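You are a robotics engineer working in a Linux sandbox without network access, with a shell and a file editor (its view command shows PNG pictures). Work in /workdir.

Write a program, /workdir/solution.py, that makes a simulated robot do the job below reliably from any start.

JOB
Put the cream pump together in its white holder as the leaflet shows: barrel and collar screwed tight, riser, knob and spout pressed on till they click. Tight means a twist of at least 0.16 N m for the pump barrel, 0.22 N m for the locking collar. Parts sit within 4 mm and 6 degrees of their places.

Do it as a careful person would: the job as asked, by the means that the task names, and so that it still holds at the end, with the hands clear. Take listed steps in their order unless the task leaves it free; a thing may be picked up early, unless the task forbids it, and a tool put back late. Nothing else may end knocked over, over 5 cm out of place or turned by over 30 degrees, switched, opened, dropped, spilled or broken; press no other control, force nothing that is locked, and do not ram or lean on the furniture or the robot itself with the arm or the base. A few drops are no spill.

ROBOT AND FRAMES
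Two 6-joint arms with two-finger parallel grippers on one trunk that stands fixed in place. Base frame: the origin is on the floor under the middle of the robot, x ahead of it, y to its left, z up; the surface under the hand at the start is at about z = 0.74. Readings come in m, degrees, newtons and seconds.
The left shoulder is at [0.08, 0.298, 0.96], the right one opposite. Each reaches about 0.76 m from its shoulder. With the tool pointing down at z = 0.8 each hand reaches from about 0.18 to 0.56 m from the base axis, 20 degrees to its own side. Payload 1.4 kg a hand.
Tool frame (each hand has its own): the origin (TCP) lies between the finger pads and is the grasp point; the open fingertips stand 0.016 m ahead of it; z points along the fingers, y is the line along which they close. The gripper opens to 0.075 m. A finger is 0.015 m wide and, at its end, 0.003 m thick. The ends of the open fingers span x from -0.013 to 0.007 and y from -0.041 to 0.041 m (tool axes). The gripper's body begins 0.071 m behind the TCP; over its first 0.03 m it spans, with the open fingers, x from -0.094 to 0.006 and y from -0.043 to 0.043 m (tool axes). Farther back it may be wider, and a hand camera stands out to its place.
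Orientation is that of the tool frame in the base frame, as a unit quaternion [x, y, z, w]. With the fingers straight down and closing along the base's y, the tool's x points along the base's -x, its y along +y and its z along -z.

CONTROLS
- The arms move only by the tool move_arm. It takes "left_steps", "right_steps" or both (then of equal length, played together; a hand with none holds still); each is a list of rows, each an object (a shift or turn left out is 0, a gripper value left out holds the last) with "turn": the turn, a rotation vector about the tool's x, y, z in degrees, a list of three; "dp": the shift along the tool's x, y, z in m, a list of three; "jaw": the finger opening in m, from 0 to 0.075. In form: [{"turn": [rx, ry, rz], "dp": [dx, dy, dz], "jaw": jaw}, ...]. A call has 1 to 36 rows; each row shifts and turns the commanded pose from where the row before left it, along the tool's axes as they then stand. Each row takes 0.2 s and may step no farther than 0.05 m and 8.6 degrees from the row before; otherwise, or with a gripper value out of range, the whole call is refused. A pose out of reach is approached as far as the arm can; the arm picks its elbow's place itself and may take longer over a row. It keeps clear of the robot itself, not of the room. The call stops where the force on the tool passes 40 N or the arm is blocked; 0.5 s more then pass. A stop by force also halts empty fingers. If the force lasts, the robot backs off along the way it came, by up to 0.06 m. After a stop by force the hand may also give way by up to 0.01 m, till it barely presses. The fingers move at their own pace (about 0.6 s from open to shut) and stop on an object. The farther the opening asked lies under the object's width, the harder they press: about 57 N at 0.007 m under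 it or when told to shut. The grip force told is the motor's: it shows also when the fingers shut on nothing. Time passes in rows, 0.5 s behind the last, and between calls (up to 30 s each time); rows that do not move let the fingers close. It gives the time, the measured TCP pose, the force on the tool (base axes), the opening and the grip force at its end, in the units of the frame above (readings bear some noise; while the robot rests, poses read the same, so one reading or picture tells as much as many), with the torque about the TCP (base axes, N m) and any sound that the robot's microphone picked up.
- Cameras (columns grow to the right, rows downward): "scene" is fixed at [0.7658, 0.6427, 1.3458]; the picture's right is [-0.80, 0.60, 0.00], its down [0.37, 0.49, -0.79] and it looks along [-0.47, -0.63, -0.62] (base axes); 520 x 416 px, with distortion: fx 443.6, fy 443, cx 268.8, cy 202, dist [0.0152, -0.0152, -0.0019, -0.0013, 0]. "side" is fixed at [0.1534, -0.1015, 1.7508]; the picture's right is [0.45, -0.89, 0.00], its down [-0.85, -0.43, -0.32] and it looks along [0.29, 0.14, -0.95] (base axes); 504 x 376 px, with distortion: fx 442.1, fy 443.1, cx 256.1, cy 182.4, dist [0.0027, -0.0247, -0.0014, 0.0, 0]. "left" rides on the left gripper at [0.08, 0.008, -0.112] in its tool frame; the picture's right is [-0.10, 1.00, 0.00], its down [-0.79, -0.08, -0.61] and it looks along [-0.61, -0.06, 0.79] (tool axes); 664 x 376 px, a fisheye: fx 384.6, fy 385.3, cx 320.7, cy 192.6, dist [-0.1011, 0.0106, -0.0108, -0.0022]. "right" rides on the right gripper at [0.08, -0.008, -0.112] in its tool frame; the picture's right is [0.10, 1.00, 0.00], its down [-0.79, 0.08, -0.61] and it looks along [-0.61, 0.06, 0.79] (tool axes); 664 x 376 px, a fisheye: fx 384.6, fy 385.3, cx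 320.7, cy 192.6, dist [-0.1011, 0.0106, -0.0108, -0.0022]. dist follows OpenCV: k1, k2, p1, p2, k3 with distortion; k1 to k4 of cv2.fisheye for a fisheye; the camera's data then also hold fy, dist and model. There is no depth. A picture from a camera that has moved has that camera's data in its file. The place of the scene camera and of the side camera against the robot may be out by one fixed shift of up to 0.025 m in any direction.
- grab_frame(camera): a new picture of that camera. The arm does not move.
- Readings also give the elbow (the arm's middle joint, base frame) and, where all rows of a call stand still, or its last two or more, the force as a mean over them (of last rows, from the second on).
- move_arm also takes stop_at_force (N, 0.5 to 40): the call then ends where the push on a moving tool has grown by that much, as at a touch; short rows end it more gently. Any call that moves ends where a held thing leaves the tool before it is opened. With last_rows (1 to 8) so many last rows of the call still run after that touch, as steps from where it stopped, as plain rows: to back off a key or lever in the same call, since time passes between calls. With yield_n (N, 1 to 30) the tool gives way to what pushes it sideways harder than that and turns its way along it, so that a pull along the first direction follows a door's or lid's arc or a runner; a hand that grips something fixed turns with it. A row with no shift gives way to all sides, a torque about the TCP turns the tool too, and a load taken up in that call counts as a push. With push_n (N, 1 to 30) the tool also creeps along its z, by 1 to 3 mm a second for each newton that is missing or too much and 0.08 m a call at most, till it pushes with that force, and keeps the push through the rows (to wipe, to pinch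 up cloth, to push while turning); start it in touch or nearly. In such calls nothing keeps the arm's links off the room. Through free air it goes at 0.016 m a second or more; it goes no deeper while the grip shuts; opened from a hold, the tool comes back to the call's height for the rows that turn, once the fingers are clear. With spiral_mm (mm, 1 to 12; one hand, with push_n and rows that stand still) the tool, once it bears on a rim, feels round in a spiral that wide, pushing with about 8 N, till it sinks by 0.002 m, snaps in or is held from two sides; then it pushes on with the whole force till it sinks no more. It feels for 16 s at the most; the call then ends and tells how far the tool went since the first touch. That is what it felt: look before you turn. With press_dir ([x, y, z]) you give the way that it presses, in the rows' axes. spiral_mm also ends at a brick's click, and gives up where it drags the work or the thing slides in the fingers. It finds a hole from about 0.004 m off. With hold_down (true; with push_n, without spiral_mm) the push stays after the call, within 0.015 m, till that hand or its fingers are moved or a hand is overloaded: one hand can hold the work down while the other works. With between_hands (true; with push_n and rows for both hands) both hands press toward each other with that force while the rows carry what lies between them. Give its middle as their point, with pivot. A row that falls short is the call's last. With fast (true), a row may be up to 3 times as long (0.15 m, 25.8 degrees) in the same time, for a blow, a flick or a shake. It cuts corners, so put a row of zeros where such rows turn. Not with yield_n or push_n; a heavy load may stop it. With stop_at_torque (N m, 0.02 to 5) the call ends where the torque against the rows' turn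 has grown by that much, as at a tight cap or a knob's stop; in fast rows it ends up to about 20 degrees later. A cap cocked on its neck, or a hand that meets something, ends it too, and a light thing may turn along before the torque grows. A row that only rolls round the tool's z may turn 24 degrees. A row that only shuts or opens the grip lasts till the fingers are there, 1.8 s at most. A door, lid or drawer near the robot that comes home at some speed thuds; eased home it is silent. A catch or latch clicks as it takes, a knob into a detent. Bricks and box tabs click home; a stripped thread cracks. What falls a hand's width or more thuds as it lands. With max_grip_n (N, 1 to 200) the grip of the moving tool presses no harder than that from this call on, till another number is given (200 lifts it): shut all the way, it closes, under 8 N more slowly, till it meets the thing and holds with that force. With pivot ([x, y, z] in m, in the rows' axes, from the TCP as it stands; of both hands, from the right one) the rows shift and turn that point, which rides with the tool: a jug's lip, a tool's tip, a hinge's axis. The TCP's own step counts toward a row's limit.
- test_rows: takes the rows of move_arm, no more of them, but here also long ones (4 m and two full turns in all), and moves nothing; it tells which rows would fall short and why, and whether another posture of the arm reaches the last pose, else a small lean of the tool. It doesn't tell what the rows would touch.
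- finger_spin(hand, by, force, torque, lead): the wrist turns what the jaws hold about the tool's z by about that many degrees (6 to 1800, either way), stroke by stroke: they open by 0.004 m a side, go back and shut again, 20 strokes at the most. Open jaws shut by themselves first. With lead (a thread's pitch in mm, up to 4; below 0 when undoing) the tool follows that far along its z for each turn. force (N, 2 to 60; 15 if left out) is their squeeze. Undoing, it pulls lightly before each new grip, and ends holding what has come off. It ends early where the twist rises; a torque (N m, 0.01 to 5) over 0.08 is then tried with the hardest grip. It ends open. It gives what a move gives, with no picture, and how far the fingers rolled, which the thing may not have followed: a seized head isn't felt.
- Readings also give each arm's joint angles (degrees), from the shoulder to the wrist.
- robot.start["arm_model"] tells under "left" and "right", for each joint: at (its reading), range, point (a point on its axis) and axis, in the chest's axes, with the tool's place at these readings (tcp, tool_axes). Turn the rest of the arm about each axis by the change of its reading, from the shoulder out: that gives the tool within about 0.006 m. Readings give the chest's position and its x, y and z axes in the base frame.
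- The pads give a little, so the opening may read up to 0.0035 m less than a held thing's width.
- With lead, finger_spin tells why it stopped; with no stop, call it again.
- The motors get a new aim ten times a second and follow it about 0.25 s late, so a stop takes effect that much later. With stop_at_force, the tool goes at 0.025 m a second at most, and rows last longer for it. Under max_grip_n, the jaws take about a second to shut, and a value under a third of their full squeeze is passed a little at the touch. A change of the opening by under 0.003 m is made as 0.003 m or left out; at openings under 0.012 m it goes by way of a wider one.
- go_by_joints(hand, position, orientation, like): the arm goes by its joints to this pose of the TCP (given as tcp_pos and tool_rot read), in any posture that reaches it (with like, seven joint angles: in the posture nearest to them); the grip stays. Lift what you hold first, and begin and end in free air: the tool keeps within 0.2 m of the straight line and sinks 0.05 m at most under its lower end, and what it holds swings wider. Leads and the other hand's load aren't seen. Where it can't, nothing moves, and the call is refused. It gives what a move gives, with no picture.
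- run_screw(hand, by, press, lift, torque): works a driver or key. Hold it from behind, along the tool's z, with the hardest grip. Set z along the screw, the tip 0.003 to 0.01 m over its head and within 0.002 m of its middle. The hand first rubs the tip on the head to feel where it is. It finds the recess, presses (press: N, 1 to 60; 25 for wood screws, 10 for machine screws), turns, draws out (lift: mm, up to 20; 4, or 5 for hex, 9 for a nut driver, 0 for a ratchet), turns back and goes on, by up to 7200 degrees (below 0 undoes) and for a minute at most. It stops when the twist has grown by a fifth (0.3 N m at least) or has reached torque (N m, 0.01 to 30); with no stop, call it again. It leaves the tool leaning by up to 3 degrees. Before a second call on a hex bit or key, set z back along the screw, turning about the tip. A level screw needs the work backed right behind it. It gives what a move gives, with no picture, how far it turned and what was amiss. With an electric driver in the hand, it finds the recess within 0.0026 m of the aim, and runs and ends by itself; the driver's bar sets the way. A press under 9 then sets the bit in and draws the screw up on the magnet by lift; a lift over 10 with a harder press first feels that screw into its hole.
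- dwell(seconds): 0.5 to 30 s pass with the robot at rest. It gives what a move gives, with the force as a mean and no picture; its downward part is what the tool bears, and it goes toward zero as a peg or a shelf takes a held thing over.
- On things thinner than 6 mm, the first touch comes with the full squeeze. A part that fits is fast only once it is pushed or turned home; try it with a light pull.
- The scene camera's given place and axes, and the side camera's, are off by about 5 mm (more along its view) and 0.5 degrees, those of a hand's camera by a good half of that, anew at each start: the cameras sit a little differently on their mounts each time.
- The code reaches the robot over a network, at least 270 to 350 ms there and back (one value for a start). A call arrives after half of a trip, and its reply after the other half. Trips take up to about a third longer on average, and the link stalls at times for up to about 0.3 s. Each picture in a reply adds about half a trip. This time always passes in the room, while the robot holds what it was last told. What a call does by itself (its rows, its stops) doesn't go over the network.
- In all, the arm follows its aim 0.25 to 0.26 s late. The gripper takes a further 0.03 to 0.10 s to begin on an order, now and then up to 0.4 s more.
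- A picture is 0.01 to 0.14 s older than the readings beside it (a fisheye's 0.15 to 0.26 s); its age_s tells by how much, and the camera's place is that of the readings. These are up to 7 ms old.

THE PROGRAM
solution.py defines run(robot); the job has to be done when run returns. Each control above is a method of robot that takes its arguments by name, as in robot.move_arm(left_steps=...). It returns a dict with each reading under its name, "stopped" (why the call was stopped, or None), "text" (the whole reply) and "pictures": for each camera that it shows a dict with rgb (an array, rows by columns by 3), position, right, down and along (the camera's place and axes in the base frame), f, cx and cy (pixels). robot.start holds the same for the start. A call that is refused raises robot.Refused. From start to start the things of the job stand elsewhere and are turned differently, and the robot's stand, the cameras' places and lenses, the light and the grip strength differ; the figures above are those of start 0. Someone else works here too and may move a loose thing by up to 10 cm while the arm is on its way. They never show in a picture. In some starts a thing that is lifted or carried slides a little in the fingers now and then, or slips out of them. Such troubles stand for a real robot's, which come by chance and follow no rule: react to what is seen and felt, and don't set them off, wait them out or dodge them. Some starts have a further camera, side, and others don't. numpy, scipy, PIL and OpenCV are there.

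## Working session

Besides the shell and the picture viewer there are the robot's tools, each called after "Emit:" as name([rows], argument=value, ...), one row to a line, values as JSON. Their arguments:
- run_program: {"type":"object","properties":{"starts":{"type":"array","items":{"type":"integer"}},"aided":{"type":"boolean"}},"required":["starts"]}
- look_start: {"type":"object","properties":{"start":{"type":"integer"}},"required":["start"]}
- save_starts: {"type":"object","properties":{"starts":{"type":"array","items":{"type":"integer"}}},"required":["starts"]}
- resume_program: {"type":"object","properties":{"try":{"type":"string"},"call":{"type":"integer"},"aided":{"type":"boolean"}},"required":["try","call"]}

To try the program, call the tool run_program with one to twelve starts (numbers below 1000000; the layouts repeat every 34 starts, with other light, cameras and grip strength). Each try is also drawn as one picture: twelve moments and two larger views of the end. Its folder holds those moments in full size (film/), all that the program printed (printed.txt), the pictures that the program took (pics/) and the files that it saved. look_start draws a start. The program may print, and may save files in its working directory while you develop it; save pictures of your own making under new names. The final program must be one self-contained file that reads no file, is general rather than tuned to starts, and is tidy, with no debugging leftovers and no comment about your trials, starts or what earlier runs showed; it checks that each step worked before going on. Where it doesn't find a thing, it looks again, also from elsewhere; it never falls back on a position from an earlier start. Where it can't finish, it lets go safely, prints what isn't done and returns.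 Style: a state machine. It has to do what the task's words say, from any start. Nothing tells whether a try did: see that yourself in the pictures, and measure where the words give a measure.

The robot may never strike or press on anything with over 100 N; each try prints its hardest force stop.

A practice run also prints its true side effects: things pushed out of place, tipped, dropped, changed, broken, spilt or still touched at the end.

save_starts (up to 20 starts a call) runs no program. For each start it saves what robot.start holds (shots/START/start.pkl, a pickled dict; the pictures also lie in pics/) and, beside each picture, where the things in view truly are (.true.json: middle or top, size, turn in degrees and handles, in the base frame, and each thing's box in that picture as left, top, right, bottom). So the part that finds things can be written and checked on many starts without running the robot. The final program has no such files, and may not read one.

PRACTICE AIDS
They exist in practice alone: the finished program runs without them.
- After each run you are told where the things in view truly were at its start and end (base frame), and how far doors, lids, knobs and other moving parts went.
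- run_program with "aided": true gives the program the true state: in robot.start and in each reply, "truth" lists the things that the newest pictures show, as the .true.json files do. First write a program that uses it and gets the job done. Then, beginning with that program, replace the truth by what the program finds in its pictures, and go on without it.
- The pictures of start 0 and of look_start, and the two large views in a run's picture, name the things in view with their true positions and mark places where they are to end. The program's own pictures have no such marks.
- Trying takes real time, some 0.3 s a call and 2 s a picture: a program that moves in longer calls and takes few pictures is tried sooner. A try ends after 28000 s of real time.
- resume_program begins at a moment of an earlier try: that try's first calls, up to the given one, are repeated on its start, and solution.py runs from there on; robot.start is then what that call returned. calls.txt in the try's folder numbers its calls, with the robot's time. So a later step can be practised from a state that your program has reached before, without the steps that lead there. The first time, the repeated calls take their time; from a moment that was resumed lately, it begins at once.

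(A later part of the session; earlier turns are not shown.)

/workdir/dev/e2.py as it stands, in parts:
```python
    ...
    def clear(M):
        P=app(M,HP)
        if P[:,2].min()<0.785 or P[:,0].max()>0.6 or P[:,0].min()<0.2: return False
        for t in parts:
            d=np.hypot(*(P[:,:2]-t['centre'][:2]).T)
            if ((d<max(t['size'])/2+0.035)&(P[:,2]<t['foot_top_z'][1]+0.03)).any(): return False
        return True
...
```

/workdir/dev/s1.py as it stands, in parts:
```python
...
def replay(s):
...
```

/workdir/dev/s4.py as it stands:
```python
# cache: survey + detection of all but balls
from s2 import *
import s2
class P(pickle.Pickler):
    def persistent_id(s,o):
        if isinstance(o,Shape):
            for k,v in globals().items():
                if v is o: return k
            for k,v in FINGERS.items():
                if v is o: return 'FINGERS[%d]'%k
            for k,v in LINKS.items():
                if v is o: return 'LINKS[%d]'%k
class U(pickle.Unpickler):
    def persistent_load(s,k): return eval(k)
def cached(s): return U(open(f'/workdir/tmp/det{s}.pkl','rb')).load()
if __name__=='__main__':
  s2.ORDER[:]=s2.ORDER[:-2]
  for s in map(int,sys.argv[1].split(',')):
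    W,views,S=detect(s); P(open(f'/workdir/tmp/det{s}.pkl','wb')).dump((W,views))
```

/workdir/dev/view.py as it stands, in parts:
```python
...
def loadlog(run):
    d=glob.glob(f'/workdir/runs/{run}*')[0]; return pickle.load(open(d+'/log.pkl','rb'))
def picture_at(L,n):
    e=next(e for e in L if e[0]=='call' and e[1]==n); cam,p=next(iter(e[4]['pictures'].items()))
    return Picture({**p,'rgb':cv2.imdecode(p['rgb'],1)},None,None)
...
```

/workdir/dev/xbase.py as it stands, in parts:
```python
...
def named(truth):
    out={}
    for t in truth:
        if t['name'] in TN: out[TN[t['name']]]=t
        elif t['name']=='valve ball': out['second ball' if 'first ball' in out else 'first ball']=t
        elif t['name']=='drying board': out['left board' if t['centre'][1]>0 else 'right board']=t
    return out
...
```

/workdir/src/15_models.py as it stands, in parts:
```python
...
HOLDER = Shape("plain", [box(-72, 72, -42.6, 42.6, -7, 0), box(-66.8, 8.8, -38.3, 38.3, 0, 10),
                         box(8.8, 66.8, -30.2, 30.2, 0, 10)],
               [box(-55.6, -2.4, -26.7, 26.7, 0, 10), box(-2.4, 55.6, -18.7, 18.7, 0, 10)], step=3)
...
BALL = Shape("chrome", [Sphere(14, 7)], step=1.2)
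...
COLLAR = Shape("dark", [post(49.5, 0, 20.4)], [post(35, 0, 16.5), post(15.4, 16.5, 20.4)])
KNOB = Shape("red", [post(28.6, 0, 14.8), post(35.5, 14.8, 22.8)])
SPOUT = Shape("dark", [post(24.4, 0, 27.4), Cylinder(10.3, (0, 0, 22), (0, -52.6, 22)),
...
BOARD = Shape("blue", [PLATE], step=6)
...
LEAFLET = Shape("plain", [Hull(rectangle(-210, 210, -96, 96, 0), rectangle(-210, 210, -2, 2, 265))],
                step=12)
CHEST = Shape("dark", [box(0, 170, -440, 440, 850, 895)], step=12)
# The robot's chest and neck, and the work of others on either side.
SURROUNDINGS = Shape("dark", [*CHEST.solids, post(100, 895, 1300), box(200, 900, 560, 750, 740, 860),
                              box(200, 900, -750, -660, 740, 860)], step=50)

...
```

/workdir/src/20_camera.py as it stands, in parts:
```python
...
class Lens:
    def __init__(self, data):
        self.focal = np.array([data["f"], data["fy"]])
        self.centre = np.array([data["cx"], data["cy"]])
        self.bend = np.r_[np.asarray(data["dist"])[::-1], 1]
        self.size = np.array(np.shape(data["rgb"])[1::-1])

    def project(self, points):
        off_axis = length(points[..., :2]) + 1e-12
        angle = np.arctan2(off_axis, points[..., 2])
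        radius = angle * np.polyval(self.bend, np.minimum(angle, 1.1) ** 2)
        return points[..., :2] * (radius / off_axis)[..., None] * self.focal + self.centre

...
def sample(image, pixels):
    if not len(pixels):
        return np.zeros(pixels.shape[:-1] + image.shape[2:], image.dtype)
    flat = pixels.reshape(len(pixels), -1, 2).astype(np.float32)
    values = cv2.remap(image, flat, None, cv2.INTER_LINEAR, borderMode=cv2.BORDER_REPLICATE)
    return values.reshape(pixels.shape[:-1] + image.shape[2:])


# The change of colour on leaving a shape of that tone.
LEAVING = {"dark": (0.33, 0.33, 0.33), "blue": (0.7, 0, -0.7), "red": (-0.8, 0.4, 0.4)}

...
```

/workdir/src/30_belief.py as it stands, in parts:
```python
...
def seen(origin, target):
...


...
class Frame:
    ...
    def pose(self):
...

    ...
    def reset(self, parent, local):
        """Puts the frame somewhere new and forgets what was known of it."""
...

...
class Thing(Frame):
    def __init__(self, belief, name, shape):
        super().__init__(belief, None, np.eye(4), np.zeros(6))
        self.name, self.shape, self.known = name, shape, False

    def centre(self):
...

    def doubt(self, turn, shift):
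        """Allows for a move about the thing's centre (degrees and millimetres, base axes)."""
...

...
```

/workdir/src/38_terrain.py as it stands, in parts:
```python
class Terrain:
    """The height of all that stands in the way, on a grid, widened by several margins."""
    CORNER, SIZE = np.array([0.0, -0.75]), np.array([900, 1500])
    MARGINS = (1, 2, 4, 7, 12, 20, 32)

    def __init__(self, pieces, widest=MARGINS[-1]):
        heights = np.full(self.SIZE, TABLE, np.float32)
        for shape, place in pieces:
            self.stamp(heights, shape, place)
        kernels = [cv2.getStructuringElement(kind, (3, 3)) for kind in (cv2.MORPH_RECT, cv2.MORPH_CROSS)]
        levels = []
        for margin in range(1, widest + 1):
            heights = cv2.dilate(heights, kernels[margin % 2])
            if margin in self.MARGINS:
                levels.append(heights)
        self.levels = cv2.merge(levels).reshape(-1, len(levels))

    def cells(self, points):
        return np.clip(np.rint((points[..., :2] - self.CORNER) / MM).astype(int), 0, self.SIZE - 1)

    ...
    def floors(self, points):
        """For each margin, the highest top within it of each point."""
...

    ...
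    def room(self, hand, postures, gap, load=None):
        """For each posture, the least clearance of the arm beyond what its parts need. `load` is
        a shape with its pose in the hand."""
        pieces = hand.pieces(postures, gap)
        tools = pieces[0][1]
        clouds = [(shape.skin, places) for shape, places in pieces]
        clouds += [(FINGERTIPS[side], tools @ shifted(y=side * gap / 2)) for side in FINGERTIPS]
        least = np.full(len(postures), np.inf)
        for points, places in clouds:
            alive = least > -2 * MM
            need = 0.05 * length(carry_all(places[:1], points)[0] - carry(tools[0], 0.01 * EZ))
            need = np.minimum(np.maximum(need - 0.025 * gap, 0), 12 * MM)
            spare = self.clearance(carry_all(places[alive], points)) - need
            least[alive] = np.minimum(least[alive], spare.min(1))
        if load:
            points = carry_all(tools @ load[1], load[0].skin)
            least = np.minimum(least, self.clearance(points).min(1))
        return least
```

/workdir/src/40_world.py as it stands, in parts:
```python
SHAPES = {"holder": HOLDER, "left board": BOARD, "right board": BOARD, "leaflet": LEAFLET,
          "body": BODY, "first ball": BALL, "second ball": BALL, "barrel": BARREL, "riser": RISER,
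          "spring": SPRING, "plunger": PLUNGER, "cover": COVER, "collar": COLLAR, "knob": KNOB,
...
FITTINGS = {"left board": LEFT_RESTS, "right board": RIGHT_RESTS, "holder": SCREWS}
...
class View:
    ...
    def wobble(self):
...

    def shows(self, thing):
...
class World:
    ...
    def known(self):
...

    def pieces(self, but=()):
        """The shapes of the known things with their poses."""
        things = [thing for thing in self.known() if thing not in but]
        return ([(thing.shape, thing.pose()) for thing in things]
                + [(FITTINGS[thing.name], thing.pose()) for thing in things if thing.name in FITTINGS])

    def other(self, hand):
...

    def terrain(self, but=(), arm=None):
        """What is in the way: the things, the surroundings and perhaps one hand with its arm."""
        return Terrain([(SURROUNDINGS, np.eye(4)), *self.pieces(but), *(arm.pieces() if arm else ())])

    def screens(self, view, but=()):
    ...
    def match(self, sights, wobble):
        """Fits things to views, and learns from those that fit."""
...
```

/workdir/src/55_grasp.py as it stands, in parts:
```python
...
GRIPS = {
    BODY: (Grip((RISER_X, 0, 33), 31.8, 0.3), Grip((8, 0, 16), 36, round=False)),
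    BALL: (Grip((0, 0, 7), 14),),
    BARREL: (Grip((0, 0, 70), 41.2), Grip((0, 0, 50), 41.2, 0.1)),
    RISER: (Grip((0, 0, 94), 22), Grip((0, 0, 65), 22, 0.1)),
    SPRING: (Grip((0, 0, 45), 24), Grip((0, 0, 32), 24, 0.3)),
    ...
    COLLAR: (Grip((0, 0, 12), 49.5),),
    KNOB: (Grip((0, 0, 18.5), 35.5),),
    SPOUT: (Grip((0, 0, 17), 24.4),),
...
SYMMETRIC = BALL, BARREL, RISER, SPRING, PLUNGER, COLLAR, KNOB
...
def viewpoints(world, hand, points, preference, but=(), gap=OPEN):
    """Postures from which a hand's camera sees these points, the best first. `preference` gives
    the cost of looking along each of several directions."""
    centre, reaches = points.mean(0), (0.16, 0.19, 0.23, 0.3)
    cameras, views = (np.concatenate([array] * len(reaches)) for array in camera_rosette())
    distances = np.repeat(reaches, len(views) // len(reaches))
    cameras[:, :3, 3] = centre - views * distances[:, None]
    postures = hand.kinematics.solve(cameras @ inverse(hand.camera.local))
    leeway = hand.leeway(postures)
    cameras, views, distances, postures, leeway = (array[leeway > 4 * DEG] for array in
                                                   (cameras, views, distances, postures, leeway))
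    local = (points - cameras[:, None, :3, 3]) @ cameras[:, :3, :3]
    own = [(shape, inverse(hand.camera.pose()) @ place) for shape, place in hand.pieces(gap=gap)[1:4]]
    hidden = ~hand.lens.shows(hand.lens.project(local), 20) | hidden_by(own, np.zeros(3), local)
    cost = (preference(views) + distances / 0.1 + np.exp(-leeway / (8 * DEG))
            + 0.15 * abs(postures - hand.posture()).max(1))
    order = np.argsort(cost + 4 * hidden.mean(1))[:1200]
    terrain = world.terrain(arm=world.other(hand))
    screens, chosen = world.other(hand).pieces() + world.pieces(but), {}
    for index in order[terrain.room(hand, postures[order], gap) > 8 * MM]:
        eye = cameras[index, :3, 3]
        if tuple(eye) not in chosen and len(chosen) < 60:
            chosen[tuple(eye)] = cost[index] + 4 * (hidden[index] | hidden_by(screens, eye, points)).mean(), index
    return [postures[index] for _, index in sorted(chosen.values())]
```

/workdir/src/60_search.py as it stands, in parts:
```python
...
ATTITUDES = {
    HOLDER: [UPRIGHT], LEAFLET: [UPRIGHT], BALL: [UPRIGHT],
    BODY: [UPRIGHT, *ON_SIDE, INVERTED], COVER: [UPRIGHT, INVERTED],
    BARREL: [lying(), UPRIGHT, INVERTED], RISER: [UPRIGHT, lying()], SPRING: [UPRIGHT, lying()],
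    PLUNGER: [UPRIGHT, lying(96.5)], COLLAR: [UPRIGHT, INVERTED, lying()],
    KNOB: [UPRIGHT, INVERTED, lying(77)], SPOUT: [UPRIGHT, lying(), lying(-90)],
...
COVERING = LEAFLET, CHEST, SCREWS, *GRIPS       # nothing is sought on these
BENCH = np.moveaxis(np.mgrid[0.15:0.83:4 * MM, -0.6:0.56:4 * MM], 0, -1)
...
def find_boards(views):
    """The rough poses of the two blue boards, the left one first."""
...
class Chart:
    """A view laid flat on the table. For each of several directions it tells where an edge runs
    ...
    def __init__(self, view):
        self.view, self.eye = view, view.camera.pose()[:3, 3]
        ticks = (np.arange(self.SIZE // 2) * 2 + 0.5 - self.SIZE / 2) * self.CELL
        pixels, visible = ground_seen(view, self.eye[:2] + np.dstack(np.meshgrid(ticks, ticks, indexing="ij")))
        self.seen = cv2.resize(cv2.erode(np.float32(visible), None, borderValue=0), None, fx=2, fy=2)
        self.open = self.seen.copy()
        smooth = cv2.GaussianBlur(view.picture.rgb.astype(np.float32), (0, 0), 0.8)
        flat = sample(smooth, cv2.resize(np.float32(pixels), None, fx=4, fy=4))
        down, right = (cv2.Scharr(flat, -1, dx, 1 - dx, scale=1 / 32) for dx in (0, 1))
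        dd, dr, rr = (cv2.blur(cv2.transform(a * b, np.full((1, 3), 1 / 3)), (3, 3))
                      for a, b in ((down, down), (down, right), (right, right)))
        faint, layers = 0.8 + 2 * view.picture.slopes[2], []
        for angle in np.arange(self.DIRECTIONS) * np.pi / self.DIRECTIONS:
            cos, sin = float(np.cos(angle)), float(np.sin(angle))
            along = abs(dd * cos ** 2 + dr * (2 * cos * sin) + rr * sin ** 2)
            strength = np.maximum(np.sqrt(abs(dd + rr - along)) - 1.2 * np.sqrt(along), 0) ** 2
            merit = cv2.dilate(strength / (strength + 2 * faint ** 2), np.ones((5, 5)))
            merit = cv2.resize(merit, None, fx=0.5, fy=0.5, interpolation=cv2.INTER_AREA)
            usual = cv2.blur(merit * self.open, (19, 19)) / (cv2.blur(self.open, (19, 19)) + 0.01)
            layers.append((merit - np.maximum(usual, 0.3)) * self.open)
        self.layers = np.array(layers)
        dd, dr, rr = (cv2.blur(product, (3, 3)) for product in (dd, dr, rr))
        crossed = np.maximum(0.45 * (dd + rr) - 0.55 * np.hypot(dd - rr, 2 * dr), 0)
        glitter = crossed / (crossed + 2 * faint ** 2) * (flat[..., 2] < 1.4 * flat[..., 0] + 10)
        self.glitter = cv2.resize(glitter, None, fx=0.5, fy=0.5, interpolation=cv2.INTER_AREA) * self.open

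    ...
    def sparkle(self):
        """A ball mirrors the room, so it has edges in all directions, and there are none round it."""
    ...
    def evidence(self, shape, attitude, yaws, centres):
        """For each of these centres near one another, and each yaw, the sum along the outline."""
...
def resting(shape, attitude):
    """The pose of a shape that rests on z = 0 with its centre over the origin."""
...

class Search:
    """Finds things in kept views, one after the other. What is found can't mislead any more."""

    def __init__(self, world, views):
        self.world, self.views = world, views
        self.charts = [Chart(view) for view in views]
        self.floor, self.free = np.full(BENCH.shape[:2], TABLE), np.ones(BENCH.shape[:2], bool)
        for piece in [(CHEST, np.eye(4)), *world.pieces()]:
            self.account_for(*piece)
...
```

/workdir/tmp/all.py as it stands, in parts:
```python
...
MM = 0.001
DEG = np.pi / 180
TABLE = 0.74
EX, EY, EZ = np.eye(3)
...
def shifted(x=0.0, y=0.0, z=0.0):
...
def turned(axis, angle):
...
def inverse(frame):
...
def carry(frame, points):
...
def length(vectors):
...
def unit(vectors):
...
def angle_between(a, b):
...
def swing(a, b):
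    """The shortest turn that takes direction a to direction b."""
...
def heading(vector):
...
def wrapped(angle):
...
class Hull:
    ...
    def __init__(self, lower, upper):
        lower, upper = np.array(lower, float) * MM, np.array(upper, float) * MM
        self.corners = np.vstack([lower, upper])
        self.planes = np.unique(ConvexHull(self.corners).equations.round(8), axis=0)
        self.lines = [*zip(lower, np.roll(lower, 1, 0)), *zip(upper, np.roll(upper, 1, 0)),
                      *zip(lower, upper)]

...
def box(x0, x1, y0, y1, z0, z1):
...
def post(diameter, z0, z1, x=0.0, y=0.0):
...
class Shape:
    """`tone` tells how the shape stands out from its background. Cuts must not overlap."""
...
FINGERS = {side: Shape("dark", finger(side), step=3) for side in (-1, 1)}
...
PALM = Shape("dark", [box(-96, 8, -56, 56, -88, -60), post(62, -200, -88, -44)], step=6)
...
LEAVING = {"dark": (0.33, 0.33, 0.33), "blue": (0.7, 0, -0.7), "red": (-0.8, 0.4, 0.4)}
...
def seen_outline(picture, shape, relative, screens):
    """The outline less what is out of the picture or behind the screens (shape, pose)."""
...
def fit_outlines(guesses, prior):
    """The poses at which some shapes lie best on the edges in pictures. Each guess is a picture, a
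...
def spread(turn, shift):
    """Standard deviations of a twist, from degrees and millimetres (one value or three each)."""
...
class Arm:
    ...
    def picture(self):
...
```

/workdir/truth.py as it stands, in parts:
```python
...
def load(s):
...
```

View /workdir/tmp/a.png

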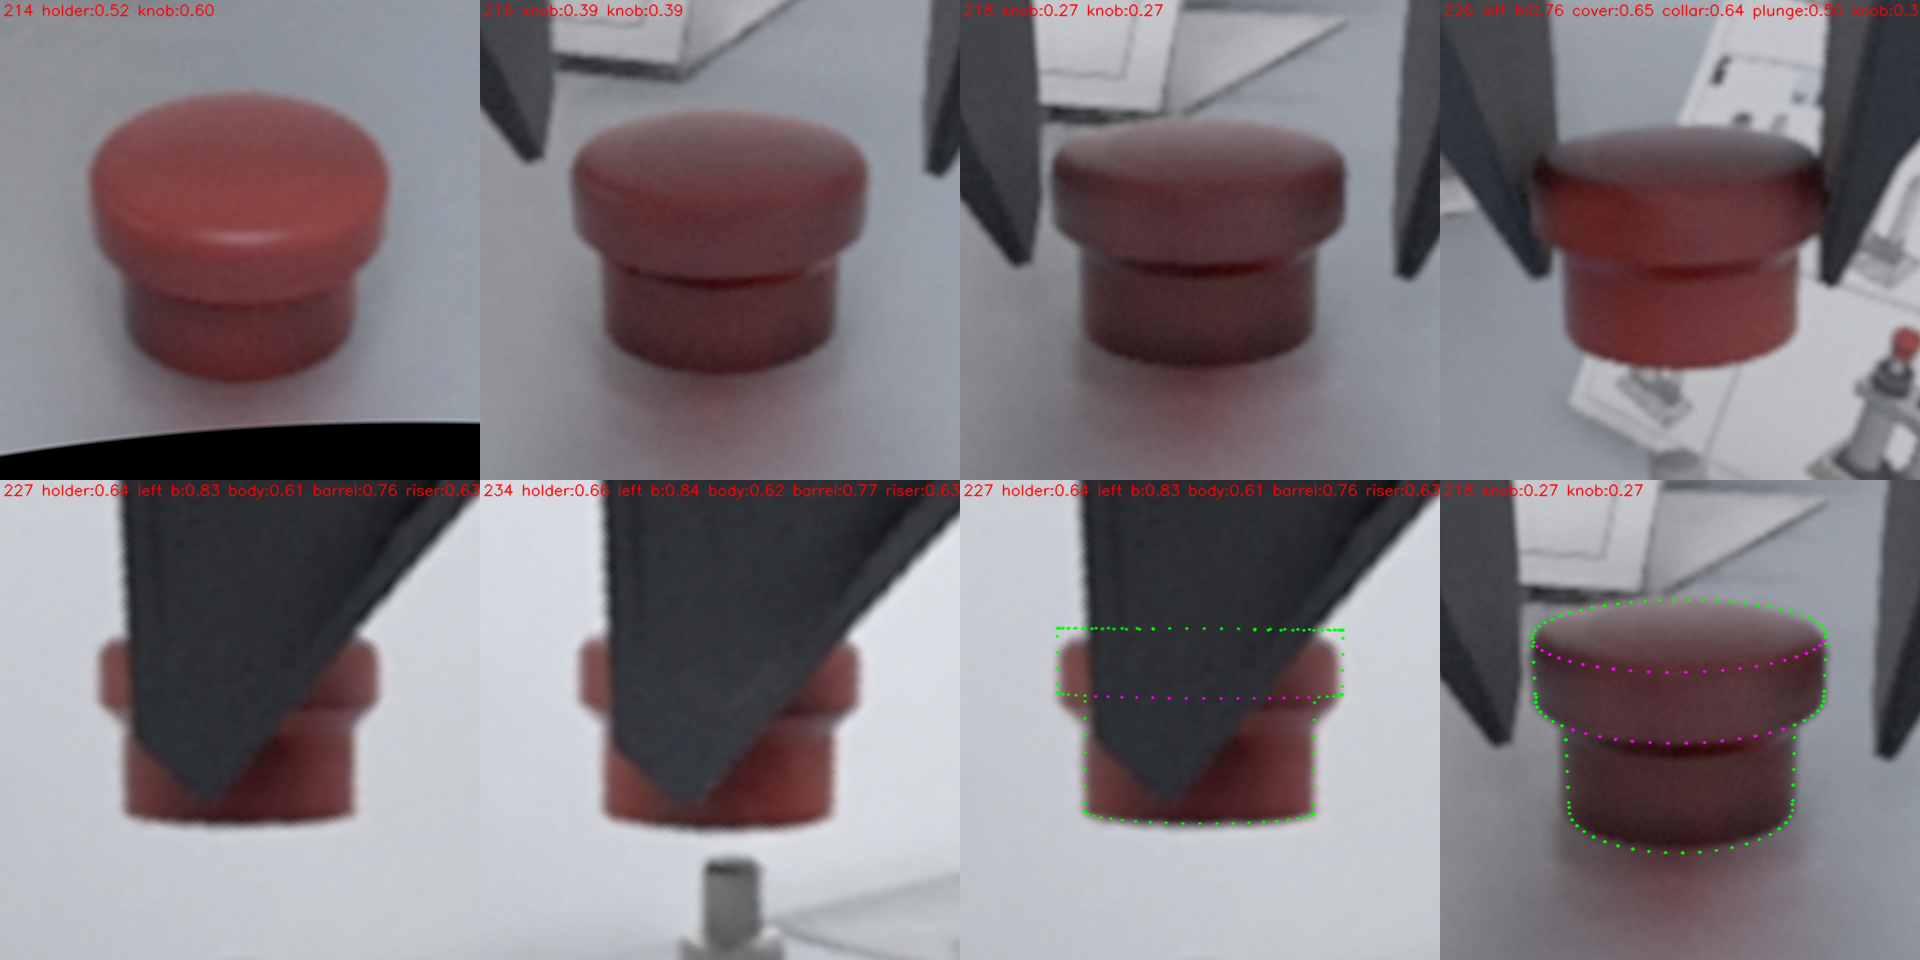

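```bash
cd /workdir/dev && python - <<'E'
from view import *
L=loadlog('028'); F={e[1]:e for e in L if e[0]=='fit' and e[3]=='knob' and length(e[5][:3,3])<0.3}
for tone,vec in (('red',(-.8,.4,.4)),('red',(-.35,.5,.5)),('red',(-.2,.6,.3)),('plain',0)):
  for dims in ((28.6,14.8,35.5,22.8),(28.6,14.2,35.3,22.3)):
    LEAVING['red']=vec; sh=Shape(tone,[post(dims[0],0,dims[1]),post(dims[2],dims[1],dims[3])]); out=[]
    for n,e in F.items():
        hand=inverse(e[8])@e[10]; scr=[(PALM,hand)]+[(FINGERS[s],hand@shifted(y=s*e[9]/2)) for s in (-1,1)]
        f,=fit_outlines([(picture_at(L,n),sh,e[5],scr)],np.diag(spread(2,1.5)**2)); out.append(f.share)
    print(tone,vec,dims,np.round(out,2))
E
```

```text
red (-0.8, 0.4, 0.4) (28.6, 14.8, 35.5, 22.8) [0.51 0.52 0.6  0.39 0.27 0.36 0.34 0.29 0.32 0.28]
red (-0.8, 0.4, 0.4) (28.6, 14.2, 35.3, 22.3) [0.52 0.54 0.61 0.41 0.27 0.39 0.37 0.31 0.33 0.3 ]
red (-0.35, 0.5, 0.5) (28.6, 14.8, 35.5, 22.8) [0.68 0.71 0.68 0.59 0.49 0.5  0.5  0.48 0.48 0.44]
red (-0.35, 0.5, 0.5) (28.6, 14.2, 35.3, 22.3) [0.71 0.74 0.7  0.64 0.54 0.55 0.54 0.53 0.52 0.48]
red (-0.2, 0.6, 0.3) (28.6, 14.8, 35.5, 22.8) [0.67 0.7  0.67 0.59 0.49 0.51 0.49 0.47 0.47 0.44]
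red (-0.2, 0.6, 0.3) (28.6, 14.2, 35.3, 22.3) [0.7  0.73 0.69 0.64 0.54 0.55 0.54 0.53 0.51 0.49]
plain 0 (28.6, 14.8, 35.5, 22.8) [0.68 0.67 0.63 0.53 0.5  0.45 0.44 0.45 0.43 0.38]
plain 0 (28.6, 14.2, 35.3, 22.3) [0.71 0.69 0.64 0.58 0.52 0.49 0.48 0.51 0.47 0.42]
```

```bash
cd /workdir && python - <<'E'
def sub(p,*pairs):
    s=open(p).read()
    for a,b in pairs:
        assert a in s,(p,a[:60]); s=s.replace(a,b)
    open(p,'w').write(s)
sub('src/15_models.py',
 ('[post(28.6, 0, 14.8), post(35.5, 14.8, 22.8)]','[post(28.6, 0, 14.2), post(35.3, 14.2, 22.3)]'),
 ('''# The robot's chest and neck, and the work of others on either side.
SURROUNDINGS = Shape("dark", [*CHEST.solids, post(100, 895, 1300), box(200, 900, 560, 750, 740, 860),
                              box(200, 900, -750, -660, 740, 860)], step=50)''',
  '''NECK = Shape("dark", [post(100, 895, 1300)], step=12)
NEIGHBOUR = Shape("plain", [box(200, 900, -150, 150, 740, 850)], step=50)       # the work of others'''))
sub('src/20_camera.py',('"red": (-0.8, 0.4, 0.4)','"red": (-0.3, 0.55, 0.4)'))
sub('src/55_grasp.py',('18.5), 35.5)','18), 35.3)'))
sub('src/38_terrain.py',
 ('''    """The height of all that stands in the way, on a grid, widened by several margins."""
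    CORNER, SIZE = np.array([0.0, -0.75]), np.array([900, 1500])
    MARGINS = (1, 2, 4, 7, 12, 20, 32)

    def __init__(self, pieces, widest=MARGINS[-1]):
        heights = np.full(self.SIZE, TABLE, np.float32)
''','''    """The height of all that stands in the way, on a grid, widened by several margins."""
    MARGINS = (1, 2, 4, 7, 12, 20, 32)

    def __init__(self, pieces, beneath=None, widest=MARGINS[-1]):
        points = np.clip(np.vstack([carry(place, shape.skin)[:, :2] for shape, place in pieces]),
                         (0.04, -0.7), (0.86, 0.7))
        self.beneath, self.corner = beneath, (points.min(0) - 0.04).round(3)
        self.size = np.rint((points.max(0) + 0.04 - self.corner) / MM).astype(int)
        heights = np.full(self.size, TABLE, np.float32)
'''),
 ('self.CORNER','self.corner'),('self.SIZE','self.size'),
 ('''        return self.levels.take(cells[..., 0] * self.size[1] + cells[..., 1], 0)
''','''        tops = self.levels.take(cells[..., 0] * self.size[1] + cells[..., 1], 0)
        return np.maximum(tops, self.beneath.floors(points)) if self.beneath else tops
'''),
 ("least > -2 * MM","least > -3 * MM"))
sub('src/40_world.py',
 ('''    def terrain(self, but=(), arm=None):
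        """What is in the way: the things, the surroundings and perhaps one hand with its arm."""
        return Terrain([(SURROUNDINGS, np.eye(4)), *self.pieces(but), *(arm.pieces() if arm else ())])
''','''    def border(self, side):
        """How far out to one side the place of this job reaches."""
        reaches = [side * thing.centre()[1] + (0.27 if thing.shape is BOARD else 0.07) for thing in self.known()]
        return max(reaches, default=0.6)

    def terrain(self, but=(), hand=None):
        """What is in the way: the things, the surroundings and perhaps one hand with its arm."""
        neighbours = [(NEIGHBOUR, shifted(y=side * (self.border(side) + 0.15))) for side in (-1, 1)]
        return Terrain([(CHEST, np.eye(4)), (NECK, np.eye(4)), *neighbours, *self.pieces(but),
                        *(hand.pieces() if hand else ())])
'''),
 ('''    def pieces(self, but=()):''','''    def loose(self):
        """The parts that aren't built in yet."""
        return [thing for thing in self.things.values() if thing.shape in GRIPS and thing.parent is None]

    def pieces(self, but=()):'''))
sub('src/55_grasp.py',('world.terrain(arm=world.other(hand))','world.terrain(hand=world.other(hand))'))
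s=open('src/60_search.py').read()
i=s.index("class Search:")
s=s[:i]+'''def oddness(picture, centre):
    """How unlike all round it the colours are where a ball should be."""
    grid = np.moveaxis(np.mgrid[-15:16, -15:16, 0:1], 0, -1)[:, :, 0] * MM
    colours = sample(picture.rgb, picture.project(centre + carry(swing(EZ, unit(centre)), grid))).astype(float)
    within, around = colours[length(grid) < 6 * MM], colours[abs(length(grid) - 12 * MM) < 3 * MM]
    unlike = np.percentile(((within[:, None] - around) ** 2).mean(-1), 12, axis=1)
    return (unlike / (unlike + (0.08 * around.mean() + 2) ** 2)).mean()


def same_place(shape, one, other):
    near = length(carry(one, shape.centre) - carry(other, shape.centre)) < 0.01
    axes = [] if shape is BALL else [2] if shape in SYMMETRIC else [0, 2]
    return near and all(one[:3, axis] @ other[:3, axis] > 0.8 for axis in axes)


class Search:
    """Finds things in kept views, one after the other. What is found can't mislead any more."""

    def __init__(self, world, views):
        self.world, self.views = world, views
        self.charts = [Chart(view) for view in views]
        self.floor, self.free = np.full(BENCH.shape[:2], TABLE), np.ones(BENCH.shape[:2], bool)
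        for piece in [(CHEST, np.eye(4)), *world.pieces()]:
            self.account_for(*piece)

    def account_for(self, shape, place):
        for chart in self.charts:
            chart.account_for(shape, place)
        tops = Terrain([(shape, place)], widest=1).floors(BENCH)[..., 0]
        if shape in COVERING:
            self.free &= tops < TABLE + MM
        elif shape in (BOARD, HOLDER):
            self.floor = np.maximum(self.floor, tops)

    def likelihood(self, spots):
        """Things are less likely where the neighbours work."""
        inside = (spots[..., 1] < self.world.border(1) - 0.01) & (spots[..., 1] > -self.world.border(-1))
        return np.where(inside, 1, 0.4)

    def busy(self, reach):
        """The free spots that have unexplained edges near them in a good part of their views."""
        edges, seen_from, size = 0, 0, (1 + 2 * int(reach / Chart.CELL),) * 2
        for chart in self.charts:
            cells = chart.cells(BENCH[..., 0], BENCH[..., 1], self.floor + 5 * MM)
            near = cv2.blur(np.maximum(chart.layers.max(0), 0), size)[cells]
            edges, seen_from = edges + np.minimum(near / 0.1, 1), seen_from + cv2.blur(chart.open, size)[cells]
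        return self.free & (edges > 0.45 * seen_from + 0.2)

    def candidates(self, shape, attitude, busy):
        """The likeliest poses of a shape that rests in this attitude, with their scores."""
        place = resting(shape, attitude)
        reach = length(carry(place, shape.skin)[:, :2]).max()
        steps = 1 if shape in SYMMETRIC and abs(place[2, 2]) > 0.99 else int(np.clip(reach / (1.4 * MM), 12, 120))
        yaws = np.arange(steps) * 2 * np.pi / steps
        if shape in (HOLDER, LEAFLET):      # both face the robot
            yaws = yaws[abs(yaws - 1.5 * np.pi) < 30 * DEG]
            busy = busy & (BENCH[..., 0] > 0.2 + reach)
        floor = cv2.blur(np.minimum(self.floor, TABLE + 8 * MM), (1 + 2 * int(reach / (8 * MM)),) * 2)
        spots = np.dstack([BENCH, floor])[busy]
        centres, scores = spots + carry(place, shape.centre), np.zeros((len(spots), len(yaws)), np.float32)
        tiles = np.argwhere(busy) // 20 @ (1000, 1)
        for tile in (tiles == number for number in np.unique(tiles)):
            for chart in self.charts:
                if shape is LEAFLET or chart.open[chart.cells(*centres[tile].T)].any():
                    scores[tile] += chart.evidence(shape, attitude, yaws, centres[tile])
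        found = []
        while len(found) < 6 and scores.max(initial=0) > 0:
            spot, yaw = np.unravel_index(scores.argmax(), scores.shape)
            found.append((scores.max(), shifted(*spots[spot]) @ turned(EZ, yaws[yaw]) @ place))
            near = length(spots - spots[spot]) < max(0.012, 0.4 * reach)
            scores[np.ix_(near, np.cos(yaws - yaws[yaw]) > 0)] = 0
        return found

    def outline_places(self, shape):
        busy = self.busy(np.clip(0.6 * shape.radius, 0.008, 0.04))
        found = [entry for attitude in range(len(ATTITUDES[shape])) for entry in self.candidates(shape, attitude, busy)]
        found.sort(key=lambda entry: -entry[0])
        return [place for score, place in found[:8] if score > 0.45 * found[0][0]]

    def sparkling_places(self):
        scores, seen_from, places = 0, 1, []
        for chart in self.charts:
            cells = chart.cells(BENCH[..., 0], BENCH[..., 1], self.floor + 8 * MM)
            visible = cv2.erode(chart.seen, np.ones((5, 5)))
            scores, seen_from = scores + (chart.sparkle() * visible)[cells], seen_from + visible[cells]
        scores = scores / seen_from * self.free * self.likelihood(BENCH)
        for _ in range(16):
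            spot = np.unravel_index(scores.argmax(), scores.shape)
            places.append(shifted(*BENCH[spot], self.floor[spot]))
            scores[length(BENCH - BENCH[spot]) < 0.012] = 0
        return places

    def sights(self, thing, place):
        """Supposes that the thing has about this pose, and gives the views to test that in."""
        thing.reset(None, place)
        edge = thing.shape in GRIPS and np.ptp(self.floor[length(BENCH - thing.centre()[:2]) < thing.shape.radius]) > 0
        thing.doubt((5, 5, 3) if edge else (0.5, 0.5, 3), (2, 2, 2 if edge else 0.7))
        return [(view, thing) for view in self.views if view.shows(thing)]

    def merit(self, thing, place):
        """How much better than by chance the views agree with this pose."""
        sights = self.sights(thing, place)
        fits = self.world.fit(sights, 0) if sights else []
        support, expected = sum(fit.support for fit in fits), sum(fit.expected for fit in fits)
        if thing.shape is not BALL:
            return (support - 0.3 * expected) / np.sqrt(expected + 10)
        odd = sum(fit.support * oddness(view.picture, carry(fit.relative, BALL.centre))
                  for (view, _), fit in zip(sights, fits) if fit.expected > 2)
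        return 10 * (odd / (expected + 1) * self.likelihood(thing.centre()) - 0.14)

    def best_place(self, thing, hints):
        """The likeliest pose of a thing, after its merit. Poses that proved wrong twice are left out."""
        places = [*hints, *(self.sparkling_places() if thing.shape is BALL else self.outline_places(thing.shape))]
        places = [place for place in places if sum(same_place(thing.shape, place, old) for old in thing.missed_at) < 2]
        return max(((self.merit(thing, place), place) for place in places), key=lambda entry: entry[0], default=(0, None))

    def accept(self, thing, place):
        sights, thing.known = self.sights(thing, place), True
        if thing.shape is LEAFLET:          # too rough a model to correct the cameras by
            fit, (view, _) = max(zip(self.world.fit(sights, 0), sights), key=lambda entry: entry[0].support)
            thing.reset(None, view.camera.pose() @ fit.relative)
        else:
            self.world.match(sights, 0)
        self.account_for(thing.shape, thing.pose())
        if thing.name in FITTINGS:
            self.account_for(FITTINGS[thing.name], thing.pose())

    def confirm(self, thing):
        """Takes the thing for known if it is still where it was."""
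        place = thing.pose()
        if self.merit(thing, place) > 1.5:
            self.accept(thing, place)

    def find(self, things, hints=()):
        """Finds things that may be taken for each other, the clearest first."""
        things = [thing for thing in things if not thing.known]
        while things:
            (merit, place), thing = max(((self.best_place(thing, hints), thing) for thing in things),
                                        key=lambda entry: entry[0][0])
            things.remove(thing)
            if merit > 0:
                self.accept(thing, place)


SEARCH_ORDER = (["leaflet"], ["holder"], ["riser"], ["spout"], ["body"], ["cover"], ["collar"], ["knob"],
                ["barrel"], ["spring", "plunger"], ["first ball"], ["second ball"])
RESTS = {"riser": shifted(0, 0.05, 0), "spout": shifted(0.075, 0.075, 0.016)}      # on the right board


def place_views(world, views):
    """Finds the boards, and corrects the cameras' poses by them and by what else stands fixed."""
    places = find_boards(views)
    for name, place in zip(("left board", "right board"), places if len(places) == 2 else ()):
        board = world.things[name]
        if not (board.known and same_place(BOARD, board.pose(), place)):
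            board.reset(None, place)
            board.doubt((0.02, 0.02, 5), (15, 15, 0.05))
            board.known = True
    anchors = [thing for thing in world.known() if thing.shape in (BOARD, HOLDER)]

    def amount(view):
        return sum(len(seen_outline(view.picture, thing.shape, seen(view.camera, thing), view.robot)) for thing in anchors)

    for view in sorted(views, key=amount, reverse=True):
        sights = [(view, thing) for thing in anchors if view.shows(thing)]
        if sights:
            world.match(sights, view.wobble())


def take_stock(world, views):
    """Finds all that is loose or unknown in these kept views."""
    loose = [thing for thing in world.loose() if thing.known]
    for thing in loose:
        thing.known = False
    place_views(world, views)
    search, board = Search(world, views), world.things["right board"]
    for thing in loose:
        search.confirm(thing)
    for names in SEARCH_ORDER:
        hints = [board.pose() @ RESTS[name] for name in names if name in RESTS and board.known]
        search.find([world.things[name] for name in names], hints)
'''
open('src/60_search.py','w').write(s)
sub('src/30_belief.py',('''        self.name, self.shape, self.known = name, shape, False
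''','''        self.name, self.shape, self.known, self.missed_at = name, shape, False, []

    def lose(self):
        """It isn't where it was believed to be."""
        self.missed_at.append(self.pose())
        self.reset(None, self.pose())
        self.known = False
'''))
E
cat > dev/s2.py <<'E'
from s1 import *
def errs(W,T,n):
    th=W.things[n]; p=th.pose()
    if not th.known: return 'NONE'
    if n not in T: return '%.0f'%(heading(p[:3,0])/DEG)
    e=min((length(carry(p,th.shape.centre)-T[m]['centre']) for m in (('first ball','second ball') if 'ball' in n else (n,)) if m in T))*1e3
    return '%.0f/%.0f'%(e,angle_between(p[:3,2],EZ)/DEG)+('' if th.shape in SYMMETRIC else '/%.0f'%(wrapped(heading(p[:3,0])-T[n]['yaw']*DEG)/DEG))
M={}
_m=Search.merit
def merit(s,thing,place): r=_m(s,thing,place); M.setdefault(thing.name,[]).append(r); return r
Search.merit=merit
def detect(s,verbose=0):
    W,views=replay(s); T=named(load(s)); t0=time.time(); M.clear(); take_stock(W,views)
    print(s,'%.0fs'%(time.time()-t0),' '.join('%s %s'%(n[:4],errs(W,T,n))+(str(np.sort(M[n])[::-1][:2].round(1)) if 'ball' in n else '') for g in SEARCH_ORDER for n in g)); return W,views,None
if __name__=='__main__':
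  for s in map(int,sys.argv[1].split(',')): detect(s,len(sys.argv)>2)
E
sed -i '/s2.ORDER/d' dev/s4.py
cd dev; (python s4.py 1,3,5,7,8,10 > ../tmp/d1.txt 2>&1 &) ; sleep 3; python s4.py 11,14,18,21,24,31 > ../tmp/d2.txt 2>&1; sleep 15; cat ../tmp/d1.txt ../tmp/d2.txt
```

```text
1 56s leaf -111 hold -90 rise 3/1 spou 1/0/-0 body 2/6/-0 cove 2/5/0 coll 0/0 knob 1/1 barr 1/90 spri 2/1 plun 3/0 firs 2/0[3.3 2.9] seco 4/0[ 2.7 -0.6]
3 48s leaf -76 hold -90 rise 3/0 spou 2/2/-1 body 7/0/-1 cove 4/0/0 coll 2/0 knob 2/0 barr 4/92 spri 4/0 plun 1/0 firs 3/0[2.2 1.6] seco 3/0[ 1.6 -0.1]
5 49s leaf -92 hold -90 rise 6/1 spou 5/2/0 body 2/7/0 cove 3/0/-0 coll 4/0 knob 7/2 barr 2/90 spri 3/0 plun 3/0 firs 2/0[ 3. -0.] seco 14/0[ 0.1 -0. ]
7 58s leaf -96 hold -90 rise 4/1 spou 4/1/-0 body 1/0/0 cove 2/1/0 coll 5/0 knob 4/1 barr 3/90 spri 2/90 plun 2/0 firs 3/0[1.5 1.1] seco 2/0[ 1.2 -0.3]
8 57s leaf -87 hold -90 rise 3/1 spou 3/1/-0 body 4/0/-0 cove 1/9/-0 coll 2/6 knob 2/2 barr 4/95 spri 0/0 plun 3/97 firs 2/0[2.6 1.5] seco 1/0[ 1.5 -0.3]
10 49s leaf -84 hold -90 rise 3/0 spou 2/1/0 body 1/8/-1 cove 4/0/1 coll 4/0 knob 5/12 barr 1/90 spri 4/0 plun 2/0 firs 3/0[3. 1.] seco 2/0[1.  0.6]
11 51s leaf -88 hold -90 rise 5/0 spou 4/1/-0 body 2/0/0 cove 5/7/1 coll 3/0 knob 5/0 barr 2/90 spri 1/0 plun 2/96 firs 3/0[0.9 0.7] seco 2/0[ 0.7 -0.5]
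14 53s leaf -84 hold -90 rise 6/1 spou 5/2/-0 body 4/0/-0 cove 3/0/1 coll 4/0 knob 4/0 barr 2/90 spri 3/0 plun 2/0 firs 1/0[1.3 1.2] seco 4/0[ 1.2 -0.1]
18 65s leaf -90 hold -90 rise 4/1 spou 0/1/0 body 4/10/-1 cove 1/0/-0 coll 4/0 knob 1/2 barr 3/90 spri 3/90 plun 1/0 firs 4/0[4.9 1.1] seco 2/0[ 1.2 -0.4]
21 58s leaf -98 hold -90 rise 4/1 spou 4/2/0 body 1/0/0 cove 5/2/1 coll 4/0 knob 5/0 barr 4/89 spri 3/90 plun 2/1 firs 3/0[2.7 1.7] seco 1/0[ 1.7 -0.4]
24 54s leaf -97 hold -91 rise 5/0 spou 4/1/-0 body 3/6/-1 cove 7/0/-0 coll 3/0 knob 3/0 barr 2/90 spri 3/90 plun 9/93 firs 4/0[1.4 1.3] seco 1/0[ 1.2 -0.7]
31 50s leaf -97 hold -90 rise 5/0 spou 4/2/-0 body 2/7/-1 cove 5/8/-0 coll 5/3 knob 4/2 barr 4/90 spri 3/0 plun 1/0 firs 3/0[4.8 1.4] seco 3/0[ 0.8 -0.5]
```

```bash
cd /workdir/dev && python - <<'E'
from s4 import *
W,views=cached(5); T=named(load(5))
for n in ('first ball','second ball'): print(W.things[n].centre()); W.things[n].known=False
S=Search(W,views); b=W.things['first ball']
for p in S.sparkling_places()[:5]+[shifted(0.49,0.073,0.74)]:
    s=S.sights(b,p); F=W.fit(s,0); print(p[:3,3],'%.2f'%S.merit(b,p),[('%.2f/%.0f'%(f.share,f.expected),'%.2f'%oddness(v.picture,carry(f.relative,BALL.centre))) for (v,_),f in zip(s,F)])
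E
```

```text
[0.343 0.015 0.747]
[0.33  0.016 0.747]
[0.486 0.072 0.74 ] 1.17 [('0.36/6', '0.62'), ('0.38/5', '0.66'), ('0.00/0', '0.71'), ('0.37/5', '0.60'), ('0.50/5', '0.59')]
[0.346 0.016 0.74 ] 2.99 [('0.30/5', '0.56'), ('0.67/4', '0.77'), ('0.74/6', '0.71'), ('0.00/0', '0.06'), ('0.59/5', '0.71'), ('0.63/5', '0.71'), ('0.00/0', '0.02')]
[ 0.354 -0.112  0.746] -0.90 [('0.30/3', '0.34'), ('0.09/2', '0.12'), ('0.33/1', '0.07'), ('0.56/1', '0.24'), ('0.00/0', '0.02'), ('0.00/0', '0.11')]
[ 0.362 -0.096  0.747] -1.30 [('0.03/2', '0.14'), ('0.33/1', '0.32'), ('0.34/0', '0.16'), ('0.08/2', '0.33'), ('0.00/0', '0.11'), ('0.00/0', '0.01')]
[ 0.362 -0.048  0.747] -1.18 [('0.08/1', '0.22'), ('0.10/1', '0.24'), ('0.06/2', '0.19'), ('0.13/2', '0.39'), ('0.09/2', '0.34'), ('0.00/0', '0.01')]
[0.49  0.073 0.74 ] 0.89 [('0.39/6', '0.54'), ('0.43/6', '0.52'), ('0.00/0', '0.80'), ('0.45/5', '0.51'), ('0.46/5', '0.47')]
```

```bash
cd /workdir/dev && python - <<'E'
from s2 import *
import s2
W,views=replay(5); C0=None
_sp=Search.sparkling_places
def sp(s):
    r=_sp(s); print([(i,p[:3,3]) for i,p in enumerate(r) if length(p[:2,3]-(0.49,0.073))<0.03]); print('moved',[round(1e3*length(v.camera.pose()[:3,3]-c.eye)) for v,c in zip(s.views,s.charts)])
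    b=W.things['second ball']
    for p in r:
        if length(p[:2,3]-(0.49,0.073))<0.03:
            q=s.sights(b,p); F=W.fit(q,0); print([('%.2f/%.0f'%(f.share,f.expected),'%.2f'%oddness(v.picture,carry(f.relative,BALL.centre))) for (v,_),f in zip(q,F)])
    return r
Search.sparkling_places=sp
take_stock(W,views)
E
```

```text
[(1, array([0.486, 0.076, 0.74 ]))]
moved [2, 3, 2, 3, 4, 3, 3, 3, 4, 4, 2, 2, 2, 2, 2, 2]
[('0.28/6', '0.42'), ('0.29/6', '0.52'), ('0.00/0', '0.51'), ('0.29/5', '0.54'), ('0.28/4', '0.36')]
[(0, array([0.486, 0.076, 0.74 ]))]
moved [2, 2, 2, 3, 4, 3, 3, 2, 4, 4, 2, 2, 2, 2, 2, 2]
[('0.29/6', '0.42'), ('0.28/6', '0.52'), ('0.00/0', '0.51'), ('0.30/5', '0.53'), ('0.28/4', '0.35')]
```

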